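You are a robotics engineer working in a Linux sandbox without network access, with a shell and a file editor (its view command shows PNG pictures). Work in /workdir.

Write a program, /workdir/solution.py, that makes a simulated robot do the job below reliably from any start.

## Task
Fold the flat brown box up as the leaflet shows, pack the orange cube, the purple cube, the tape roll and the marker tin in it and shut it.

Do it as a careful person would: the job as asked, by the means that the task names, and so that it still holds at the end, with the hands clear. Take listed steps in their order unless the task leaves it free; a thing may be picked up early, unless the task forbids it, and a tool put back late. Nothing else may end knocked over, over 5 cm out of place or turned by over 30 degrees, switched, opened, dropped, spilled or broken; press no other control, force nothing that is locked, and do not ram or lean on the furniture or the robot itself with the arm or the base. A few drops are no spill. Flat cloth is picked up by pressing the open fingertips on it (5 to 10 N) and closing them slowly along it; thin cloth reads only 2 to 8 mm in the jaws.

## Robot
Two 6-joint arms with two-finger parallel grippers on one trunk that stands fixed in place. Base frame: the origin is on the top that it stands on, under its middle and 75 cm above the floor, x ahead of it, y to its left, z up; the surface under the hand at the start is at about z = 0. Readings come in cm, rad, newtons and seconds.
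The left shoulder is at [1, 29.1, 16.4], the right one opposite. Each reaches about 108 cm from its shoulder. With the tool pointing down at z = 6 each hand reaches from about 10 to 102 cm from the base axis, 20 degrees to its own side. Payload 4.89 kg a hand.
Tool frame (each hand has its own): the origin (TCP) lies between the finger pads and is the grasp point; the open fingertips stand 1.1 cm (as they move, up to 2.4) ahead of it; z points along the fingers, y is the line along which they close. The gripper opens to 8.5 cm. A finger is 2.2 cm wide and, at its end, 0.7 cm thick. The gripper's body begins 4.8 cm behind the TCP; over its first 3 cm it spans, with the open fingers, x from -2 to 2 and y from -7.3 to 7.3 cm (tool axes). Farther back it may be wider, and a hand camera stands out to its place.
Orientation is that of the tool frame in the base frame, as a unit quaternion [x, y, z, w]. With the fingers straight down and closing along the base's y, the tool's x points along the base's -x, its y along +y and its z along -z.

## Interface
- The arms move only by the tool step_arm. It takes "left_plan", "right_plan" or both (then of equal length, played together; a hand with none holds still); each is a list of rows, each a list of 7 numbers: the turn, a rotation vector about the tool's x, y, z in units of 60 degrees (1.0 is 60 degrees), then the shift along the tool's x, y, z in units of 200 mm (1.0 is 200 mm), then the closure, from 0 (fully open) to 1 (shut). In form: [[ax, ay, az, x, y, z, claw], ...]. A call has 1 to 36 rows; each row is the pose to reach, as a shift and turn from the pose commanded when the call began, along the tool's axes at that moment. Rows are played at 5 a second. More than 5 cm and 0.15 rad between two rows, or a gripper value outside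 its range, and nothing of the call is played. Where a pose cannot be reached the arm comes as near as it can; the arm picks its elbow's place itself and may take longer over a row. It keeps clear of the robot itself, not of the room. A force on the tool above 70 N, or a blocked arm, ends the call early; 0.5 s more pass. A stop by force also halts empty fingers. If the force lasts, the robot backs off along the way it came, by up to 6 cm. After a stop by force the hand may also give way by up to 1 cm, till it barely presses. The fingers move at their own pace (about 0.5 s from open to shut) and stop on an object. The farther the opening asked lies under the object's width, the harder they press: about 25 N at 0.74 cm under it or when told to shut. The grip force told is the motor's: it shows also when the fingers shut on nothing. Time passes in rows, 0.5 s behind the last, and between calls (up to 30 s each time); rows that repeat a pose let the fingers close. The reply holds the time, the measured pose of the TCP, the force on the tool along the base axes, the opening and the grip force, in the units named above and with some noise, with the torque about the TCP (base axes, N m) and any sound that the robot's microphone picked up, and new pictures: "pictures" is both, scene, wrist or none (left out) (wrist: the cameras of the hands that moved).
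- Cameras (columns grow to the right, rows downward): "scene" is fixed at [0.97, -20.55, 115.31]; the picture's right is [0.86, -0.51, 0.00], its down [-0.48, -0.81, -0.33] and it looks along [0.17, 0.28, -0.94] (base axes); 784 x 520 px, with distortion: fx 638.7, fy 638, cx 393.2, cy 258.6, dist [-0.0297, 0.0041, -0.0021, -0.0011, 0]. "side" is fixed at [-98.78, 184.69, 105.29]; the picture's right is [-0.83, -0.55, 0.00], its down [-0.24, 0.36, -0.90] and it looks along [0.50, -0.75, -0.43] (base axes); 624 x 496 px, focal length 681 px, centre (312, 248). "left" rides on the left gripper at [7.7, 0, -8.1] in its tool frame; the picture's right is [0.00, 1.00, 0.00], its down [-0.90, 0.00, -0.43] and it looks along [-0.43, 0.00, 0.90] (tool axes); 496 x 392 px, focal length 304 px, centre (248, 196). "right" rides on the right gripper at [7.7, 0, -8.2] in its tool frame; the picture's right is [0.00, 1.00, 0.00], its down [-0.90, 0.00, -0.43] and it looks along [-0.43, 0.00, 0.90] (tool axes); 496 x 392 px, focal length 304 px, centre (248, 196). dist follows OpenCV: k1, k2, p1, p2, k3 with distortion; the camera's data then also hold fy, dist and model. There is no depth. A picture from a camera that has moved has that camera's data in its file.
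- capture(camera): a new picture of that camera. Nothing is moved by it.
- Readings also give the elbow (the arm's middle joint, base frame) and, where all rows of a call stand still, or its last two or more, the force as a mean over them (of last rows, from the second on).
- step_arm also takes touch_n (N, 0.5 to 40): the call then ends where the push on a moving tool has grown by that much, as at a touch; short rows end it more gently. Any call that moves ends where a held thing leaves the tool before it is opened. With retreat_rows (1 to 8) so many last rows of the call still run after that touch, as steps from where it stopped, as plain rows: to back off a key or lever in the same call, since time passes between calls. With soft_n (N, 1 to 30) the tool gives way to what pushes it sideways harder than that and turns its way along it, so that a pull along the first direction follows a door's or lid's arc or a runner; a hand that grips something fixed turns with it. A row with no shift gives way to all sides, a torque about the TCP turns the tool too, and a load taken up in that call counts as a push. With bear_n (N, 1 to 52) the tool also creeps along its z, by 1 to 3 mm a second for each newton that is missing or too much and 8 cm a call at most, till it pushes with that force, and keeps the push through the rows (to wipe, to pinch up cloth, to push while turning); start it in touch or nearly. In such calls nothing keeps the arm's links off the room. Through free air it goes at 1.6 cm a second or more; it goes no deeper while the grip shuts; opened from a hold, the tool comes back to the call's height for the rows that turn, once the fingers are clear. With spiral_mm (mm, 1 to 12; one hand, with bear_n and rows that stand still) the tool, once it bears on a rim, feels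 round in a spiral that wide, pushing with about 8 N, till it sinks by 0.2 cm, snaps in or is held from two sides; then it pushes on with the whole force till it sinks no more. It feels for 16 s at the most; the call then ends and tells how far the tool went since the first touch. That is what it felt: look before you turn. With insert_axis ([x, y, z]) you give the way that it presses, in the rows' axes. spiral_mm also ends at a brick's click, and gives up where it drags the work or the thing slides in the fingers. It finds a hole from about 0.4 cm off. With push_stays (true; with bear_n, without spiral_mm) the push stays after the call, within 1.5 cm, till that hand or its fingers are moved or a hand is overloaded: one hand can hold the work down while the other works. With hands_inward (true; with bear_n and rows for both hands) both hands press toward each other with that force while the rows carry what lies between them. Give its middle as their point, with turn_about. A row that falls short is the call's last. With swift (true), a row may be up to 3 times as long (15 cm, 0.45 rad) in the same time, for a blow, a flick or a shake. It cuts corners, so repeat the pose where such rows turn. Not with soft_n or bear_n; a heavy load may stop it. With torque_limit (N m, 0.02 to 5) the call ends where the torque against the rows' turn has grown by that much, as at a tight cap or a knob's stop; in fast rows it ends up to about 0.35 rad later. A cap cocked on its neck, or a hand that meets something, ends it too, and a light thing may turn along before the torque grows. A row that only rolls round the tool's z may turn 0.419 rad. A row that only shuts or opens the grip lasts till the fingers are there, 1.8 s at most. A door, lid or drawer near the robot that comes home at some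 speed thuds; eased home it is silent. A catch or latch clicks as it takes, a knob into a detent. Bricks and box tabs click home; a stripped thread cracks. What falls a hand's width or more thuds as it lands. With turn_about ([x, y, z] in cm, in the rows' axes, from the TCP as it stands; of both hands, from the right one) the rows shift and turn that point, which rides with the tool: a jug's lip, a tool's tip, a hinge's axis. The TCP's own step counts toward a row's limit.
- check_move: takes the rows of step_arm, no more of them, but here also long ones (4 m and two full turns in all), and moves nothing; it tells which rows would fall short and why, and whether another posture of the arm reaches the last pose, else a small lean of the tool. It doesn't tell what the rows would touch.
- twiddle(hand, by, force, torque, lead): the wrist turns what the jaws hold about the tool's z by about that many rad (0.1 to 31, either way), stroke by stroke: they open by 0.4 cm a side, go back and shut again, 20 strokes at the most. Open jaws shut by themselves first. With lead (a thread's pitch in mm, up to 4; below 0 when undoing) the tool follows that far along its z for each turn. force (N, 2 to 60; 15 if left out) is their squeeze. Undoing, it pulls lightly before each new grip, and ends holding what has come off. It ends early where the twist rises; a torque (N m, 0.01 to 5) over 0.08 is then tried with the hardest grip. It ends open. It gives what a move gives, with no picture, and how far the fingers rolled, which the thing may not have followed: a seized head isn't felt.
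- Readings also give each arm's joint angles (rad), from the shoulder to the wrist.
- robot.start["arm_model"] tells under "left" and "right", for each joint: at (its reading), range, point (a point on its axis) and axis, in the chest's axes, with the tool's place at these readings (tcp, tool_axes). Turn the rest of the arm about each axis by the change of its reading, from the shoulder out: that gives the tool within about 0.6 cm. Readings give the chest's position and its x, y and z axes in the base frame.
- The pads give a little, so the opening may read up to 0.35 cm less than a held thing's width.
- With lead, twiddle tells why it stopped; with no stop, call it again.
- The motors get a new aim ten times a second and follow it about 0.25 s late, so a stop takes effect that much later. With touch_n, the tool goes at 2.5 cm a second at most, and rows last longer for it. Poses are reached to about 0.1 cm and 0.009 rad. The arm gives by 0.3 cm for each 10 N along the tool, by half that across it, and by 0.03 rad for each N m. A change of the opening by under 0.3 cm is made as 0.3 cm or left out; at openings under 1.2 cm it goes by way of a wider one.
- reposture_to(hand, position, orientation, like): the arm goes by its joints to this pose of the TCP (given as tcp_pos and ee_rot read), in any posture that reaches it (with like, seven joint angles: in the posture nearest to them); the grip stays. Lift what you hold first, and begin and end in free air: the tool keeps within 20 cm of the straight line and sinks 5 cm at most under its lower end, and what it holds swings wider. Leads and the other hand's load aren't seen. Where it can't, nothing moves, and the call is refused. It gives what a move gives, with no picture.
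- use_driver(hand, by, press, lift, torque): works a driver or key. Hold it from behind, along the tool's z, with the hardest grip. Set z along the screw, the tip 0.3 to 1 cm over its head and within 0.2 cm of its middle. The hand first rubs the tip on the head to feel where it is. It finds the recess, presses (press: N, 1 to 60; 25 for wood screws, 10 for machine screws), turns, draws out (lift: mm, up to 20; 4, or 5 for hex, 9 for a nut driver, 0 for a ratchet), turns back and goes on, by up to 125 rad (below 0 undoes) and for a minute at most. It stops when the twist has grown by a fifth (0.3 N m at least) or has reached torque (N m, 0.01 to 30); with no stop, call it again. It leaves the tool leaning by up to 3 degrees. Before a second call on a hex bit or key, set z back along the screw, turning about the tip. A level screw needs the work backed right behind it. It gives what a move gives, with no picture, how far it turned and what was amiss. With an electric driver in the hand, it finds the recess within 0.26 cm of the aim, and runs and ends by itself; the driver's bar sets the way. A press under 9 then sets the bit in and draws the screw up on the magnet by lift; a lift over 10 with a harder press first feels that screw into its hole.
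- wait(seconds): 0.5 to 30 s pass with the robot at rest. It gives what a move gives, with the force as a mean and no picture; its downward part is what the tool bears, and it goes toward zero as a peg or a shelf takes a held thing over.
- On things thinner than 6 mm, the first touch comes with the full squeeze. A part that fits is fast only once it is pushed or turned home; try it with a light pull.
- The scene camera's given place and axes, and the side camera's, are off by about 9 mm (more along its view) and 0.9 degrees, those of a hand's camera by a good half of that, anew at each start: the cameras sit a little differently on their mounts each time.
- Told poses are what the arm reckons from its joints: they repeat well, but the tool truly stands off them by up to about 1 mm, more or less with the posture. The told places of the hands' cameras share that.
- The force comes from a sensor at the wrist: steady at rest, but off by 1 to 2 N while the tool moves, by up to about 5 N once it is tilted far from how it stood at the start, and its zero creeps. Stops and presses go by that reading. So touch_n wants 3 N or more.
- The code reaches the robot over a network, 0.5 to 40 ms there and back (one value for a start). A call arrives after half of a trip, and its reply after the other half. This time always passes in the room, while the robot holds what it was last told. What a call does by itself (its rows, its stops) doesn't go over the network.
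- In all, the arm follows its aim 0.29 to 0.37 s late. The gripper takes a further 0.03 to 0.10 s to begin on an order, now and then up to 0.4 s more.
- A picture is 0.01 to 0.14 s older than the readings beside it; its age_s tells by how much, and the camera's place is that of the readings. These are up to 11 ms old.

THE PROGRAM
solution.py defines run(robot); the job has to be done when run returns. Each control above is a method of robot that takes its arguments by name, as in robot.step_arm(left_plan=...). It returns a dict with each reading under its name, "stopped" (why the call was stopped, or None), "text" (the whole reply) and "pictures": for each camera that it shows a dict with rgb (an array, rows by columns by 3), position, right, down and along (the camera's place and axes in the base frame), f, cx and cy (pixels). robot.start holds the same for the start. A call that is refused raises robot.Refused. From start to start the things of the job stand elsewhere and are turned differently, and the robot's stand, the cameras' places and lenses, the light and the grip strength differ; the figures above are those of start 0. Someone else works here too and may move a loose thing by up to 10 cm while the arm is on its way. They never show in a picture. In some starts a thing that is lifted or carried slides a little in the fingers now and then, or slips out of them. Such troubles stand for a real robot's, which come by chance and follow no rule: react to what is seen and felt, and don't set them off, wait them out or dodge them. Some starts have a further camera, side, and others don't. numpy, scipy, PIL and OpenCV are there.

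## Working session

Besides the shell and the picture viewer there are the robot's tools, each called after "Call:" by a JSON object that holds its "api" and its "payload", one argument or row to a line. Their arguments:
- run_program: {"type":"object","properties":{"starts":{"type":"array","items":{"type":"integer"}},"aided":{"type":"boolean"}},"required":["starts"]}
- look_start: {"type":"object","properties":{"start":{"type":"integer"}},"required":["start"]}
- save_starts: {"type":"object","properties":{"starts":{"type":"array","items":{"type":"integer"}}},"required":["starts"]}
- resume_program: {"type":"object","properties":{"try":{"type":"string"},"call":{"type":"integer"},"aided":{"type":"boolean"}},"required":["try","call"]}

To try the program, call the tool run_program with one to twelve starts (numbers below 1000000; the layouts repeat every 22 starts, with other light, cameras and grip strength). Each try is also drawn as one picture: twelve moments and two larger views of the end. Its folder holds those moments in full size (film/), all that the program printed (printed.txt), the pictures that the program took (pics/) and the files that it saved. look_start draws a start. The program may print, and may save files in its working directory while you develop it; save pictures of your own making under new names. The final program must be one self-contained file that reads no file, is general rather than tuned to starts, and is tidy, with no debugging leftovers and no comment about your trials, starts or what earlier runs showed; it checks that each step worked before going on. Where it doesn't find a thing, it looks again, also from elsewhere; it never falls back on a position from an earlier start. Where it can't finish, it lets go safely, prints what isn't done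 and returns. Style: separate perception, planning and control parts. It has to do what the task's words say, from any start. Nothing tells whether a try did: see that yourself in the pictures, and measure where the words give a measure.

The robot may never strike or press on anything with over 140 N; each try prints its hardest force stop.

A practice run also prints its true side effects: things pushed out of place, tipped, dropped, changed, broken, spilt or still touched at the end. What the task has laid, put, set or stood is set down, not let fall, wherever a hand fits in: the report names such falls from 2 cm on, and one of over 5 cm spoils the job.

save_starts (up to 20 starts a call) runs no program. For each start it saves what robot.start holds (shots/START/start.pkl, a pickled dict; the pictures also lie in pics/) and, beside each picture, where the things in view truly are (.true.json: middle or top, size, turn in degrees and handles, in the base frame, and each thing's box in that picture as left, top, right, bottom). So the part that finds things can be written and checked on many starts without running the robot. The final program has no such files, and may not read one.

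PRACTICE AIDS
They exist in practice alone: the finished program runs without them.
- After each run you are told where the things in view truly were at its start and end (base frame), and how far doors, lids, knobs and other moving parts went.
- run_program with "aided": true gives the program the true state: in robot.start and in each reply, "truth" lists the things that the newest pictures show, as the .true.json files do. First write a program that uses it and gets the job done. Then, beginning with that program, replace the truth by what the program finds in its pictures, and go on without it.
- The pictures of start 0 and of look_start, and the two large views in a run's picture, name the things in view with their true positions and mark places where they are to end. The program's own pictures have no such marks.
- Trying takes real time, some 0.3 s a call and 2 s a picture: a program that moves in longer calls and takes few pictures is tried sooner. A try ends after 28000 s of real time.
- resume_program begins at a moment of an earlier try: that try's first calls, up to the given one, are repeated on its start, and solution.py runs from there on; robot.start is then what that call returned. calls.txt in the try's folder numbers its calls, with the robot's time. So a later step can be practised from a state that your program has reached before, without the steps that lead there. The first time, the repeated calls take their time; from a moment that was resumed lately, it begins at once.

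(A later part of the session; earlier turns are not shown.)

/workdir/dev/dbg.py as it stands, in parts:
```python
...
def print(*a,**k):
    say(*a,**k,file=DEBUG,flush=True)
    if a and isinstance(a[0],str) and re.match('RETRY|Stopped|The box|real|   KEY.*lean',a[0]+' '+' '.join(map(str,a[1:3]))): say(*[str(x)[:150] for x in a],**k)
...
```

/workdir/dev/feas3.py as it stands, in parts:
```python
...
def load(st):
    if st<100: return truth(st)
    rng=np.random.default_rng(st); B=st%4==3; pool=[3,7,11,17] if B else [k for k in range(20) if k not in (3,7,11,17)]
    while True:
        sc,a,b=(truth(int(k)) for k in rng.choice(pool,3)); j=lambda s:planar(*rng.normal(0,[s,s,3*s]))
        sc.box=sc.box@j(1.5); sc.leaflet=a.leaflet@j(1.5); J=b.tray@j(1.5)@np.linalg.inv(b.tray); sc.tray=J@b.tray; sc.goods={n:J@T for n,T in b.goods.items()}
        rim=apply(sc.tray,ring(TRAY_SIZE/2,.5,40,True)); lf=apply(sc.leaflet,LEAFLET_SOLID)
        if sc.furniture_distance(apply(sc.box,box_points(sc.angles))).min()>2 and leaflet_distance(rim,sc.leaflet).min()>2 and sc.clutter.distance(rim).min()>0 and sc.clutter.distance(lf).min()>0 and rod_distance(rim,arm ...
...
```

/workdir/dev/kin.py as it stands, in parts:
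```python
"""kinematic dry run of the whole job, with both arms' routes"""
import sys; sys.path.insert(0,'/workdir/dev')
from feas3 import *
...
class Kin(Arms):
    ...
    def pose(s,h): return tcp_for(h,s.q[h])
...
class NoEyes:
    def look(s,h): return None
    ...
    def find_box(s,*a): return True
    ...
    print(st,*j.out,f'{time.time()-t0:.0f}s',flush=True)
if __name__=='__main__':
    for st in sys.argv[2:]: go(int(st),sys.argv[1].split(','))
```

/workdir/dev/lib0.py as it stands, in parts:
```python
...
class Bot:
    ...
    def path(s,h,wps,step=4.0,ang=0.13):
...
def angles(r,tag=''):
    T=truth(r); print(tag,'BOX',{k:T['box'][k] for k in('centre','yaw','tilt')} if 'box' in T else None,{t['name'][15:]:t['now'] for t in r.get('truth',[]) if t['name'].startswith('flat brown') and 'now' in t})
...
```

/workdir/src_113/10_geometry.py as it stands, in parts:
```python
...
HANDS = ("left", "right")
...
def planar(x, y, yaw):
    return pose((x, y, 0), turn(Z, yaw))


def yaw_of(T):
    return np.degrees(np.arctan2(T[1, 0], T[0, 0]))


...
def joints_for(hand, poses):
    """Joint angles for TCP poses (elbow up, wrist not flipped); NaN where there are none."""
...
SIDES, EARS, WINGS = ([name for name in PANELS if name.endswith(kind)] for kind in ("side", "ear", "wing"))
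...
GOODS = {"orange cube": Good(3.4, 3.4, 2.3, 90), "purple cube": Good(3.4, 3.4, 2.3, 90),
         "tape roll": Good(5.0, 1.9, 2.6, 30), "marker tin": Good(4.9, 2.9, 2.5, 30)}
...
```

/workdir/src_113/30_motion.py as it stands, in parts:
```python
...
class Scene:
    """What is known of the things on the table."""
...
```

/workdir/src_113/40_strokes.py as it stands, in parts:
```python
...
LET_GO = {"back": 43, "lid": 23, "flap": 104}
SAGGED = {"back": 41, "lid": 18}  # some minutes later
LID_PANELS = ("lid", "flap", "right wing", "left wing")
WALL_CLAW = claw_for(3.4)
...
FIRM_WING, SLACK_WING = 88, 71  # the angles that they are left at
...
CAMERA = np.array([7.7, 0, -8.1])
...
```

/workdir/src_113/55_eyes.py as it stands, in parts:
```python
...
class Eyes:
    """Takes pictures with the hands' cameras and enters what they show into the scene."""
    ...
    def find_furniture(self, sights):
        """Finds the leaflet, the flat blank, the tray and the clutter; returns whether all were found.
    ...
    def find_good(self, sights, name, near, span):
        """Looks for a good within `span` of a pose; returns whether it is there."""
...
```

```bash
cd /workdir; ls runs/113_start116 runs/113_start117; ls runs/113_start116/pics | tail -40 | tr '\n' ' '; echo; ls runs/113_start117/pics | tail -100 | tr '\n' ' '; echo; head -3 runs/113_start117/calls.txt; tail -130 runs/113_start117/calls.txt | cut -c1-200
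```

```text
runs/113_start116:
calls.txt
film
film.png
pics
printed.txt
solution.py

runs/113_start117:
calls.txt
film
film.png
pics
printed.txt
solution.py
326_right.json 326_right.png 393_left.json 393_left.png 397_left.json 397_left.png 403_left.json 403_left.png 407_right.json 407_right.png 416_right.json 416_right.png 418_right.json 418_right.png 424_right.json 424_right.png 429_right.json 429_right.png 432_left.json 432_left.png 439_left.json 439_left.png 444_left.json 444_left.png 447_right.json 447_right.png 451_right.json 451_right.png 455_right.json 455_right.png 458_right.json 458_right.png 461_right.json 461_right.png 464_right.json 464_right.png 467_right.json 467_right.png 470_right.json 470_right.png 
281_right.json 281_right.png 316_left.json 316_left.png 319_left.json 319_left.png 327_left.json 327_left.png 330_left.json 330_left.png 331_right.json 331_right.png 349_left.json 349_left.png 352_left.json 352_left.png 359_left.json 359_left.png 362_left.json 362_left.png 363_right.json 363_right.png 429_right.json 429_right.png 432_left.json 432_left.png 439_left.json 439_left.png 443_right.json 443_right.png 451_right.json 451_right.png 456_right.json 456_right.png 459_right.json 459_right.png 467_right.json 467_right.png 472_right.json 472_right.png 475_right.json 475_right.png 481_right.json 481_right.png 484_left.json 484_left.png 490_right.json 490_right.png 492_right.json 492_right.png 494_right.json 494_right.png 496_right.json 496_right.png 498_right.json 498_right.png 501_right.json 501_right.png 504_left.json 504_left.png 506_left.json 506_left.png 508_left.json 508_left.png 511_left.json 511_left.png 513_right.json 513_right.png 518_left.json 518_left.png 520_left.json 520_left.png 522_left.json 522_left.png 524_left.json 524_left.png 526_left.json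 526_left.png 529_left.json 529_left.png 531_left.json 531_left.png 534_left.json 534_left.png 537_right.json 537_right.png 540_left.json 540_left.png 543_left.json 543_left.png 546_left.json 546_left.png 549_left.json 549_left.png 552_left.json 552_left.png 556_left.json 556_left.png 559_left.json 559_left.png 
1 2.8 s step_arm
2 6.7 s step_arm
3 12.1 s step_arm
374 962.4 s wait
375 964.8 s step_arm
376 967.6 s step_arm
377 969.0 s step_arm
378 972.3 s step_arm
379 972.4 s capture
380 975.8 s step_arm
381 979.6 s step_arm
382 979.6 s capture
383 981.3 s step_arm
384 983.2 s step_arm
385 988.8 s step_arm
386 990.3 s step_arm
387 991.7 s step_arm
388 995.4 s step_arm
389 995.5 s capture
390 997.8 s step_arm
391 1010.9 s step_arm
392 1011.7 s step_arm
393 1011.8 s capture
394 1013.0 s step_arm
395 1016.0 s step_arm
396 1017.5 s step_arm
397 1019.5 s step_arm
398 1031.0 s step_arm
399 1036.0 s step_arm
400 1036.1 s capture
401 1038.0 s step_arm
402 1041.2 s step_arm
403 1042.6 s step_arm
404 1044.3 s step_arm
405 1044.3 s capture
406 1058.2 s step_arm
407 1062.2 s step_arm
408 1062.3 s capture
409 1063.5 s step_arm
410 1066.6 s step_arm
411 1068.0 s step_arm
412 1070.0 s step_arm
413 1076.1 s step_arm
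414 1078.0 s step_arm
415 1078.0 s capture
416 1079.9 s step_arm
417 1083.0 s step_arm
418 1084.4 s step_arm
419 1086.0 s step_arm
420 1086.1 s capture
421 1100.5 s step_arm
422 1102.1 s step_arm
423 1102.2 s capture
424 1103.6 s step_arm
425 1106.7 s step_arm
426 1108.3 s step_arm
427 1110.3 s step_arm
428 1123.5 s step_arm
429 1123.5 s capture
430 1126.7 s step_arm
431 1126.7 s capture
432 1128.7 s step_arm
433 1130.5 s step_arm
434 1133.4 s step_arm
435 1134.8 s step_arm
436 1136.5 s step_arm
437 1136.5 s capture
438 1168.7 s step_arm
439 1168.8 s capture
440 1171.4 s step_arm
441 1171.4 s capture
442 1177.3 s step_arm
443 1177.4 s capture
444 1183.0 s step_arm
445 1183.1 s capture
446 1188.9 s step_arm
447 1189.0 s capture
448 1207.7 s step_arm
449 1239.9 s step_arm
450 1240.0 s capture
451 1242.7 s step_arm
452 1242.8 s capture
453 1244.9 s step_arm
454 1244.9 s capture
455 1246.8 s step_arm
456 1248.5 s step_arm
457 1248.5 s capture
458 1250.7 s step_arm
459 1250.7 s capture
460 1269.2 s step_arm
461 1287.6 s step_arm
462 1309.1 s step_arm
463 1309.1 s capture
464 1311.8 s step_arm
465 1311.9 s capture
466 1314.0 s step_arm
467 1314.0 s capture
468 1318.0 s step_arm
469 1318.0 s capture
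470 1320.3 s step_arm
471 1320.4 s capture
472 1325.9 s step_arm
473 1328.5 s step_arm
474 1328.6 s capture
475 1330.9 s step_arm
476 1331.0 s capture
477 1332.8 s step_arm
478 1335.3 s step_arm
479 1335.4 s capture
480 1337.5 s step_arm
481 1337.5 s capture
482 1369.6 s step_arm
483 1391.2 s step_arm
484 1391.3 s capture
485 1393.2 s step_arm
486 1394.7 s step_arm
487 1394.7 s capture
488 1396.6 s step_arm
489 1398.1 s step_arm
490 1398.1 s capture
491 1400.0 s step_arm
492 1401.5 s step_arm
493 1401.5 s capture
494 1403.5 s step_arm
495 1404.9 s step_arm
496 1405.0 s capture
497 1406.9 s step_arm
498 1408.3 s step_arm
499 1408.4 s capture
500 1410.3 s step_arm
501 1411.8 s step_arm
502 1411.8 s capture
503 1413.3 s step_arm
```

View /workdir/runs/113_start117/film.png

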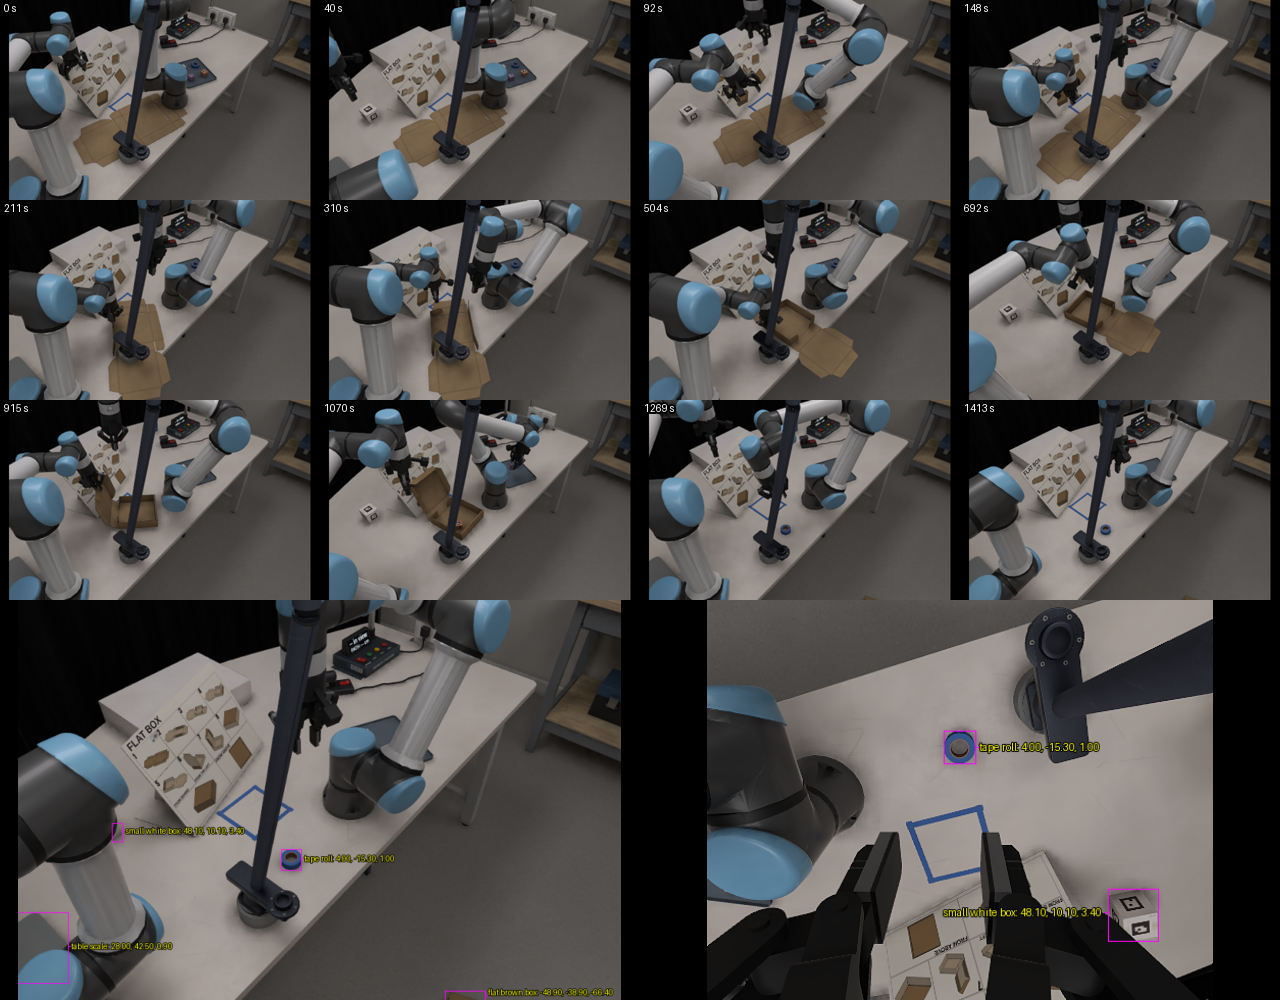

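View /workdir/runs/113_start116/film.png

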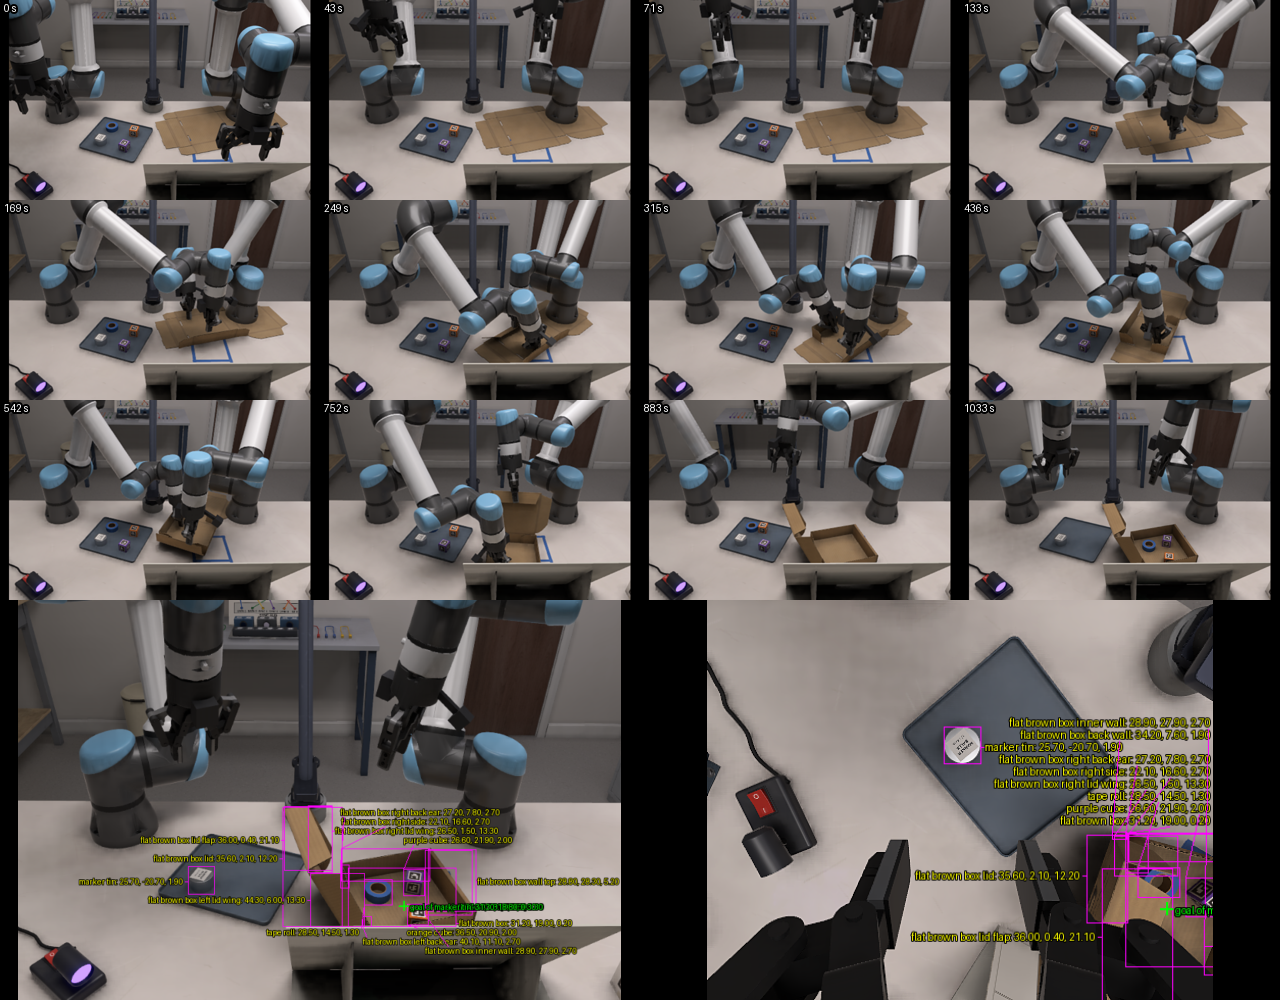

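```bash
cd /workdir; cat > dev/pv.py <<'E'
import sys,cv2,json,numpy as np,glob
run,cols,sc=sys.argv[1],int(sys.argv[2]),float(sys.argv[3]); ims=[]
for n in sys.argv[4:]:
    f=glob.glob(f'/workdir/runs/{run}/pics/{n}_*.png')[0]; im=cv2.imread(f); j=json.load(open(f[:-3]+'json'))
    im=cv2.resize(im,(int(496*sc),int(392*sc)),interpolation=cv2.INTER_AREA)
    im=np.clip(im.astype(float)*min(2.0,235/np.percentile(im,99)),0,255).astype(np.uint8)
    cv2.putText(im,f.split('/')[-1],(4,14),0,0.5,(0,255,255),1); ims.append(im); print(n,{k:j[k] for k in j if k in('position','along','down','time_s')})
ims+=[0*ims[0]]*(-len(ims)%cols)
cv2.imwrite('/workdir/view/out.png',np.vstack([np.hstack(ims[k:k+cols]) for k in range(0,len(ims),cols)]))
E
python3 dev/pv.py 113_start117 4 0.75 429 432 439 443 451 456 459 467 472 475 481 484 490 492 494 496 498 501 504 506
```

```text
429 {'position': [10.34, -2.33, 40.38], 'down': [0.3829, -0.6542, 0.6522], 'along': [0.3239, -0.5661, -0.7581]}
432 {'position': [18.57, -30.77, 20.36], 'down': [0.6413, 0.634, 0.4321], 'along': [0.3048, 0.3063, -0.9018]}
439 {'position': [18.05, -16.04, 44.25], 'down': [-0.0037, 0.9918, 0.1281], 'along': [0.0002, 0.1281, -0.9918]}
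443 {'position': [7.2, -63.76, 20.06], 'down': [-0.2948, -0.8531, 0.4305], 'along': [-0.1403, -0.407, -0.9026]}
451 {'position': [13.92, -19.51, 19.84], 'down': [-0.6922, 0.5811, 0.4279], 'along': [-0.3297, 0.2728, -0.9038]}
456 {'position': [13.8, -19.58, 20.08], 'down': [-0.6972, 0.5759, 0.427], 'along': [-0.3315, 0.2691, -0.9043]}
459 {'position': [10.46, -59.37, 22.5], 'down': [-0.5202, -0.852, 0.0585], 'along': [-0.0296, -0.0506, -0.9983]}
467 {'position': [7.02, -25.61, 22.74], 'down': [0.4227, 0.9041, 0.0625], 'along': [0.0221, 0.0587, -0.998]}
472 {'position': [6.98, -25.4, 22.57], 'down': [0.4144, 0.9081, 0.0608], 'along': [0.0285, 0.0539, -0.9981]}
475 {'position': [13.55, -67.53, 20.08], 'down': [0.0781, -0.8986, 0.4318], 'along': [0.037, -0.4302, -0.9019]}
481 {'position': [10.24, -19.74, 19.86], 'down': [0.5791, 0.6931, 0.4294], 'along': [0.2762, 0.3288, -0.9031]}
484 {'position': [28.28, -26.58, 41.66], 'down': [0.1292, 0.904, 0.4075], 'along': [-0.2783, 0.4276, -0.86]}
490 {'position': [-0.52, -22.21, 20.25], 'down': [0.4825, 0.7619, 0.4322], 'along': [0.2348, 0.3629, -0.9018]}
492 {'position': [-8.21, -23.44, 21.97], 'down': [-0.2118, 0.948, 0.2378], 'along': [-0.0531, 0.2317, -0.9714]}
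494 {'position': [-4.47, -27.9, 41.53], 'down': [-0.1346, 0.9046, 0.4045], 'along': [0.2754, 0.4263, -0.8616]}
496 {'position': [0.21, -9.82, 50.83], 'down': [0.4536, -0.7783, 0.4341], 'along': [0.2169, -0.3761, -0.9008]}
498 {'position': [-6.9, -30.13, 48.95], 'down': [-0.1308, 0.9026, 0.4103], 'along': [0.2767, 0.4306, -0.8591]}
501 {'position': [0.29, -9.95, 50.8], 'down': [0.4478, -0.7823, 0.433], 'along': [0.2162, -0.3752, -0.9014]}
504 {'position': [5.47, -33.49, 35.04], 'down': [0.5641, 0.7162, 0.4108], 'along': [-0.0239, 0.5116, -0.8589]}
506 {'position': [19.6, -13.4, 34.99], 'down': [0.565, 0.7191, 0.4046], 'along': [-0.0296, 0.5078, -0.861]}
```

View /workdir/view/out.png

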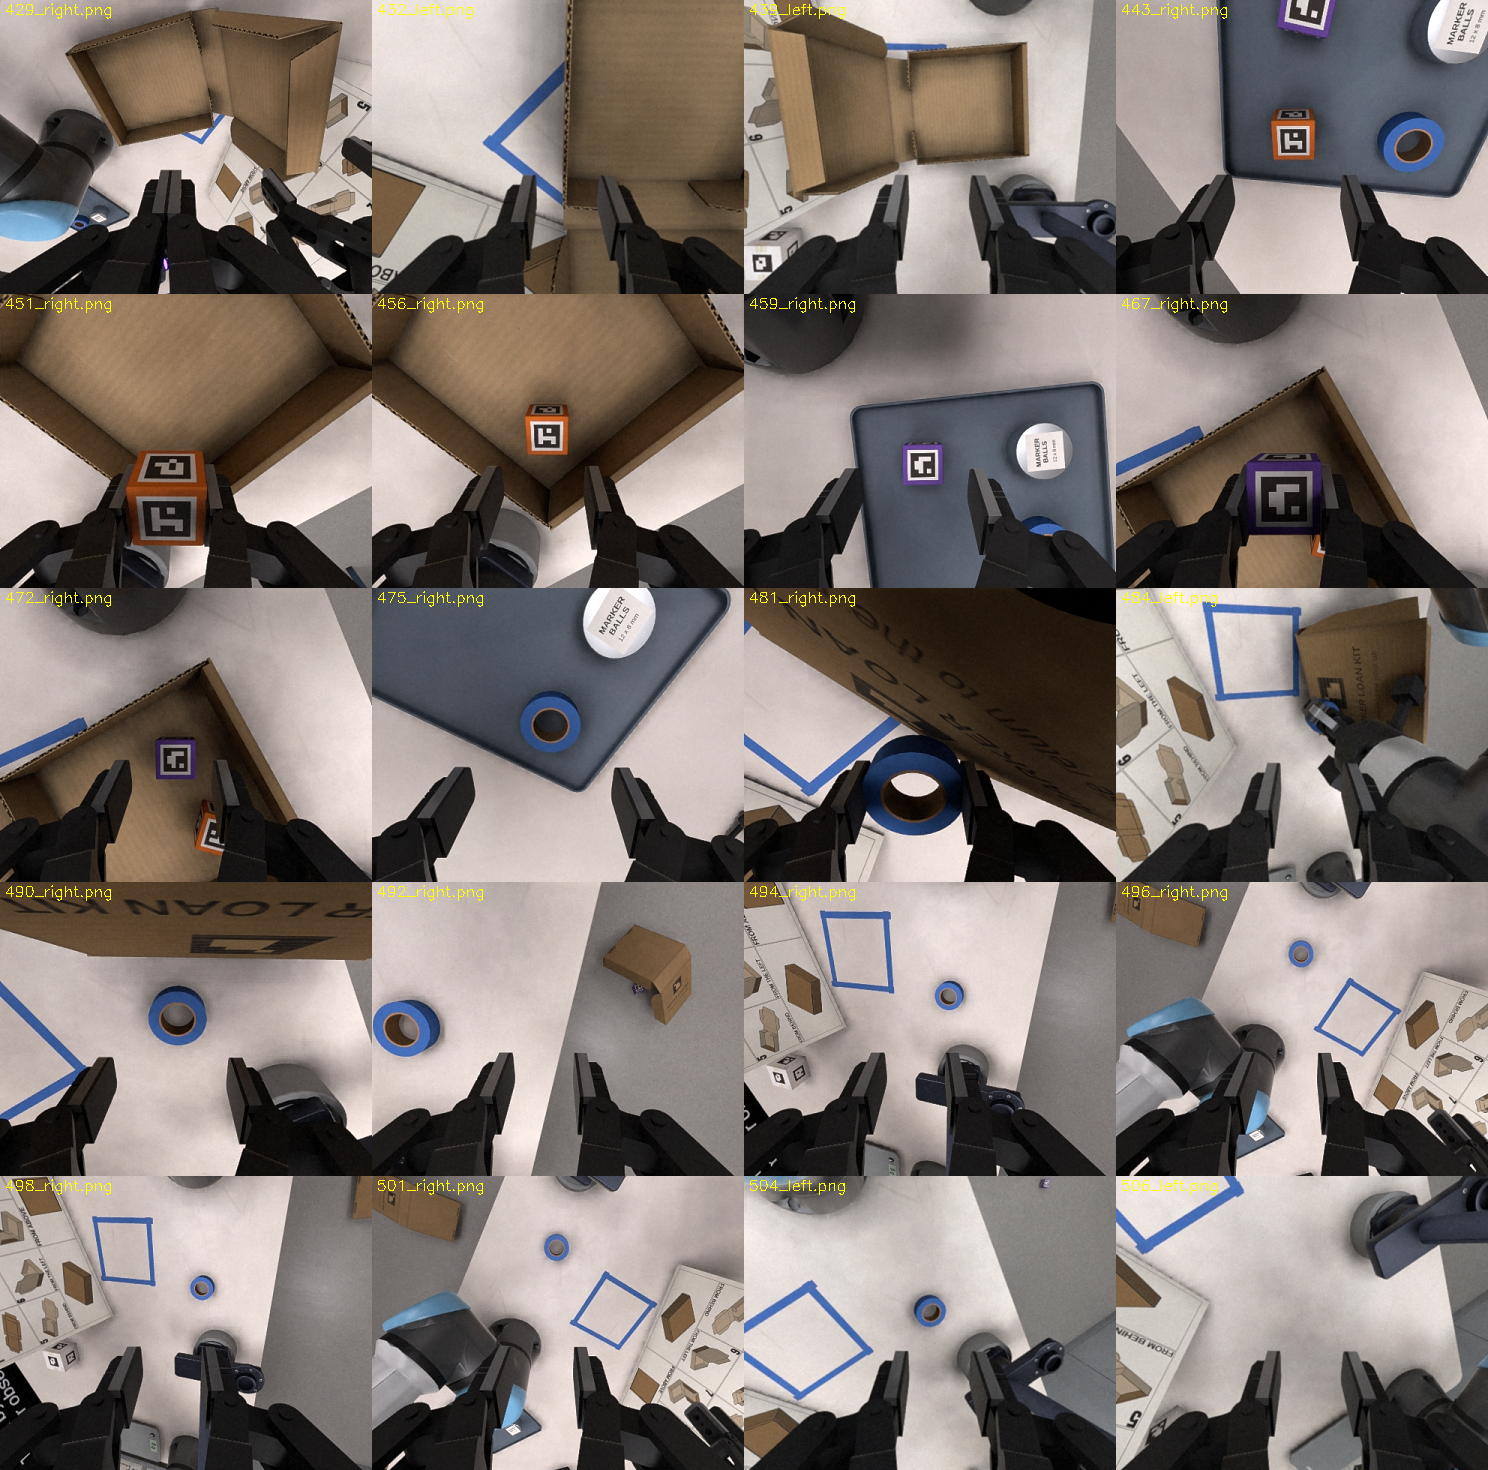

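```bash
cd /workdir; cat src/55_eyes.py; sed -n 42,125p src/30_motion.py
```

```text
# ======================================================================================
# Perception: keeping the scene up to date
# ======================================================================================
CARRIED = np.concatenate([ring(3.0, z, 8) for z in (-1.0, 3.0)])
TRAY_SOLID = np.concatenate([ring(TRAY_SIZE / 2, z, 24, True) for z in (0, 3.8)])


class Eyes:
    """Takes pictures with the hands' cameras and enters what they show into the scene."""

    def __init__(self, robot, arms, scene):
        self.robot, self.arms, self.scene = robot, arms, scene
        self.mounts, self.neutral = dict.fromkeys(HANDS, np.eye(4)), dict.fromkeys(HANDS)

    def look(self, hand):
        picture = self.robot.capture(camera=hand)["pictures"][hand]
        sight = Sight(hand, picture, self.mounts[hand], [self.arms.balls(each) for each in HANDS], self.neutral[hand])
        loads = [apply(self.arms.pose(each), CARRIED) for each in HANDS if self.arms.carrying[each]]
        sight.hidden |= sight.shadow(loads)
        self.neutral[hand] = sight.neutral
        return sight

    def find_furniture(self, sights):
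        """Finds the leaflet, the flat blank, the tray and the clutter; returns whether all were found.
        The blank's known outline also shows how the cameras truly sit on their mounts."""
        scene = self.scene
        find_leaflet = partial(find_pattern, sights, "leaflet", planar(44, 0, 0), (27, 48, 60), (1.5, 1.5, 5))
        leaflet = find_leaflet(strictness=0.4) if scene.leaflet is None else scene.leaflet
        outlines = [card_outline(sight, leaflet) for sight in sights]
        boxes = box_candidates(outlines, scene.angles, planar(25, 0, 0), (26, 50, 180), 4)
        fits = [fit_box(outlines, box, scene.angles, {}, loose_mounts=True) for box in boxes]
        fit = max(fits, key=lambda fit: fit.overlap)
        print('   survey fit', round(fit.agreement, 2), round(fit.overlap, 2), fit.length)
        if fit.agreement < 0.85 or fit.length < 200:
            return False
        self.mounts = {hand: self.mounts[hand] @ fit.mounts[hand] for hand in HANDS}
        for sight in sights:
            sight.pose = sight.pose @ fit.mounts[sight.hand]
        leaflet, tray = find_leaflet(), find_pattern(sights, "tray", planar(28, 0, 0), (30, 85, 90), (2, 2, 9))
        if leaflet is None or tray is None:
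            return False
        scene.box, scene.leaflet, scene.tray = fit.box, leaflet, tray
        scene.clutter = find_clutter(sights, [apply(leaflet, LEAFLET_SOLID), apply(tray, TRAY_SOLID)]
                                     + [apply(fit.box, slab) for slab in SLABS.values()])
        return True

    def find_box(self, sights, outcomes, spans):
        """Finds where the box lies, within `spans` of where it was, and which outcome, a set of crease angles, it
        shows. The lid, and creases that are far from that outcome, are entered as they are seen.
        Returns whether the box was found."""
        scene, outlines = self.scene, [card_outline(sight, self.scene.leaflet) for sight in sights]
        watched = {name: 25.0 for outcome in outcomes for name in outcome if name != "rim"}
        shapes = [{**scene.angles, **outcome} for outcome in outcomes]
        sound = lambda fit: fit.agreement > 0.75 and fit.overlap > 0.8 and fit.length > 35

        def best_fit(boxes):
            fits = [(fit_box(outlines, box, angles, {**slack(angles), **watched}), angles)
                    for box in boxes for angles in shapes]
            return max(fits, key=lambda both: both[0].overlap - 0.0005 * departure(both[0].angles, both[1]))

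        fit, angles = best_fit([scene.box])
        if not sound(fit) or fit.agreement < 0.85:
            fit, angles = best_fit([scene.box, *box_candidates(outlines, shapes[0], scene.box, spans, 3)])
        print('   fit', round(fit.agreement, 2), round(fit.overlap, 2), fit.length, {n: round(fit.angles[n]) for n in watched})
        if sound(fit):
            as_seen = [name for name in watched if name in ("back", "lid") or abs(fit.angles[name] - angles[name]) > 11]
            scene.angles.update(angles, **{name: fit.angles[name] for name in as_seen})
            scene.box = fit_box(outlines, fit.box, scene.angles, slack(scene.angles)).box
        return sound(fit)

    def confirm_box(self, hands):
        """Refines the box's place from close by; returns False if it is not where it was thought to be."""
        scene = self.scene
        outlines = [card_outline(self.look(hand), scene.leaflet) for hand in hands]
        fit = fit_box(outlines, scene.box, scene.angles, slack(scene.angles), sway=0.2)
        distance, angle = gap(scene.box, fit.box)
        print('   confirm', round(fit.agreement, 2), round(fit.overlap, 2), fit.length, round(distance, 2), round(np.degrees(angle), 1))
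        if fit.length < 12:
            return fit.overlap > 0.6
        if fit.agreement < 0.6 or distance + 15 * angle > 1.5:
            return False
        scene.box = fit.box
        return True

    def find_good(self, sights, name, near, span):
        """Looks for a good within `span` of a pose; returns whether it is there."""
        scene, turns = self.scene, 45 * (GOODS[name].period == 90)
        near, found = shifted(near, (GOODS_LEVEL - near[2, 3]) * Z), None
        for look in (look for look in PATTERNS if look.startswith(name) and found is None):
            found = find_pattern(sights, look, near, (span, span, turns), (0.6, 0.6, 10))
        if found is not None:
            scene.forget(name)
            inside = np.linalg.inv(scene.box) @ found
            if np.abs(inside[:2, 3]).max() < 9:
                scene.packed[name] = inside
            else:
                scene.goods[name] = found
                scene.clutter = scene.clutter.cleared(found[:3, 3], GOODS[name].width / 2 + 2.2)
        return found is not None


def slack(angles):
    """How far the creases that bear a raised panel may be off their reckoned angles."""
    return {name: 4.0 for name, panel in PANELS.items()
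            if name != "rim" and (angles[name] or "ear" in name and angles[panel.parent])}


def departure(angles, expected):
    return max(abs(angles[name] - expected[name]) for name in PANELS)



def own_clearance(hand, q, balls):
    """How far an arm is from its joints' ends (1 cm for 0.015 rad), from itself, the other's foot and the post."""
    far, fore = GRIPPER | (PARTS == "wrist"), PARTS == "fore"
    room = np.minimum.reduce([
        np.minimum(q - JOINT_LOW, JOINT_HIGH - q).min(-1) / 0.015,
        ball_gaps(balls[..., far, :], RADII[far], balls[..., HEAVY, :], GUARD[HEAVY] + 0.8),
        ball_gaps(balls[..., GRIPPER, :], RADII[GRIPPER], balls[..., fore, :], RADII[fore] + 0.5),
        ball_gaps(balls[..., 6:, :], GUARD[6:], FEET[other(hand)], GUARD[:3]),
        (rod_distance(balls[..., 6:, :], POST) - RADII[6:]).min(-1) - 0.5])
    return np.nan_to_num(room, nan=-99.0)


def clearance(scene, hand, q, claw, neighbour=None):
    """The least room around an arm at joint angles q. `neighbour` holds the other arm's balls; room toward
    it counts for less, as the robot refuses moves that bring its arms close."""
    balls = balls_of(hand, q, claw)
    moving = balls[..., 3:, :]
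    room = np.minimum(np.minimum(scene.box_distance(moving), moving[..., 2] - CARD) - BULK[3:],
                      scene.furniture_distance(moving) - GIRTH[3:]).min(-1)
    room = np.minimum(room, own_clearance(hand, q, balls))
    if neighbour is not None:
        room = np.minimum(room, 0.6 * ball_gaps(balls, GUARD, neighbour, GUARD))
    return np.nan_to_num(room, nan=-99.0)


def way_up(hand, start, height):
    """The poses by which a hand rises from its start. Near a far corner it first draws back toward its shoulder."""
    outward = unit(arm_frame(hand, joints_for(hand, start))[4] * [1, 1, 0])
    for back in range(0, 26, 2):
        way = shifted([start] * 2, [-back * outward, -back * outward + (height - start[2, 3]) * Z])
        if (corner_distance(balls_of(hand, joints_for(hand, way), 0.0)) - GIRTH).min() > 1.0:
            break
    return way


def joint_line(a, b, step=0.04):
    return np.linspace(a, b, int(np.abs(b - a).max() / step) + 2)


def find_route(room_at, start, goal, margin, tries=400):
    """Joint-space corners of a free way from start to goal (two trees that grow toward each other).
    The way keeps `margin` of room, less only near ends that have less. Returns None if there is none."""
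    rng = np.random.default_rng(0)
    ends = np.array([start, goal])
    end_room = np.minimum(room_at(ends) - 0.25, margin)

    def free_part(a, b):
        line = joint_line(a, b)
        from_ends = np.linalg.norm(line[:, None] - ends, axis=-1)
        needed = np.minimum((end_room + 2.5 * from_ends).min(1), margin)
        blocked = np.flatnonzero(room_at(line) < needed)
        return (line, True) if len(blocked) == 0 else (line[:blocked[0]], False)

    if free_part(start, goal)[1]:
        return [start, goal]
    trees = [[[start]], [[goal]]]
    for k in range(tries):
        target = start + rng.uniform() * (goal - start)
        target += rng.normal(0, 0.25 + 0.5 * k / tries, 6) * [1, 1, 1, 1, 0.6, 2]
        joined = []
        for tree in trees:
            branch = min(tree, key=lambda way: np.linalg.norm(way[-1] - target))
            line, whole = free_part(branch[-1], target)
            if len(line) > 2:
                tree.append(branch + [line[-1] if whole else line[-2]])
                target = tree[-1][-1]
            joined.append(tree[-1] if len(line) > 2 and (whole or not joined) else None)
        if all(way is not None for way in joined):
            way = joined[0] + joined[1][-2::-1]
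            way = way if way[0] is start else way[::-1]
            for _ in range(30):
                dense = np.concatenate([joint_line(a, b, 0.15)[:-1] for a, b in zip(way, way[1:])] + [[goal]])
                i, j = np.sort(rng.integers(len(dense), size=2))
                if j > i + 1 and free_part(dense[i], dense[j])[1]:
                    way = [*dense[:i + 1], *dense[j:]]
            return way
        trees.reverse()
    return None
```

```bash
cd /workdir; cat runs/113_start117/pics/439_left.json | head -c 900; echo; ls runs/113_start117/pics/*.png | sed 's/.*\///' | head -24 | tr '\n' ' '; cat > /tmp/r117.py <<'E'
import sys,json,glob; sys.path.insert(0,'/workdir/dev')
from kin import *
np.set_printoptions(precision=1,suppress=True,linewidth=200)
run='113_start117'
files=sorted(glob.glob(f'/workdir/runs/{run}/pics/*.png'))
files=[f for f in files if not f.split('/')[-1].startswith('000')]
def load_pic(f):
    j=json.load(open(f[:-3]+'json')); j=dict(j); j['rgb']=cv2.imread(f)[...,::-1].copy(); return j
def tool(j):
    C=np.column_stack([j['right'],j['down'],j['along']]); M=np.column_stack([[0,1,0],[-.9026,0,-.4305],[-.4305,0,.9026]])
    R=Rotation.from_matrix(C@M.T).as_matrix(); return pose(np.array(j['position'])-R@CAMERA,R)
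class Rob:
    def capture(s,camera): return {'pictures':{camera:s.pic}}
rob=Rob(); arms=Kin({h:np.array([-.6,-.3,1.75,1.45,np.pi/2,0]) for h in HANDS}); sc=Scene(); eyes=Eyes(rob,arms,sc)
def put(n):
    f=[f for f in files if int(f.split('/')[-1][:3])==n][0]; h=f.split('_')[-1][:-4]; rob.pic=load_pic(f); arms.q[h]=joints_for(h,tool(rob.pic)); arms.aim[h]=arms.pose(h); return h
see=lambda n: eyes.look(put(n))
if __name__=='__main__':
    nums=[int(f.split('/')[-1][:3]) for f in files]
    sights=[see(n) for n in nums[:12]]
    print(eyes.find_furniture(sights)); print([eyes.find_good(sights,n,sc.tray,16) for n in GOODS])
    sights+=[see(n) for n in nums[12:15]]; print(eyes.find_furniture(sights))
    sc.angles.update({n:84 for n in SIDES+EARS},front=90,rim=90,inner=90,**LET_GO); sc.angles.update({'right wing':SLACK_WING,'left wing':FIRM_WING})
    sc.box=planar(9,-17,-90); put(429); arms.claw['left']=.5
    print(eyes.find_box([see(439)],[{'back':43,'lid':23}],(14,14,48)),sc.box[:2,3],yaw_of(sc.box),sc.angles)
    pickle.dump((sc,arms.q),open('/tmp/s117.pkl','wb'))
E
OMP_NUM_THREADS=2 timeout 250 python3 /tmp/r117.py 2>&1 | tail -20
```

```text
{"position": [18.05, -16.04, 44.25], "right": [-1.0, -0.0037, -0.0007], "down": [-0.0037, 0.9918, 0.1281], "along": [0.0002, 0.1281, -0.9918], "f": 303.6, "cx": 248.0, "cy": 196.0, "age_s": 0.039}
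000_left.png 000_right.png 000_scene.png 000_side.png 007_left.png 011_left.png 014_left.png 016_left.png 020_left.png 023_left.png 027_right.png 031_right.png 034_right.png 036_right.png 040_right.png 043_right.png 046_left.png 048_left.png 051_right.png 055_right.png 059_left.png 068_left.png 072_left.png 073_right.png    pattern leaflet 0.79
   survey fit 0.97 0.89 480.5
   pattern leaflet 0.98
   pattern tray 0.98
True
   pattern orange cube 0.52
   pattern purple cube 0.81
   pattern tape roll 0.51
   pattern marker tin 1.0
[True, True, True, True]
   survey fit 0.97 0.95 754.5
   pattern leaflet 0.98
   pattern tray 0.98
True
   fit 1.0 0.99 94.5 {'back': 38, 'lid': 25}
True [ 11.9 -18. ] -84.68856186232453 {'floor': 0.0, 'front': 90, 'rim': 90, 'inner': 90, 'back': np.float64(37.76893984973848), 'lid': np.float64(25.299196768222735), 'flap': 104, 'right side': 84, 'right front ear': 84, 'right back ear': 84, 'right wing': 71, 'left side': 84, 'left front ear': 84, 'left back ear': 84, 'left wing': 88}
```

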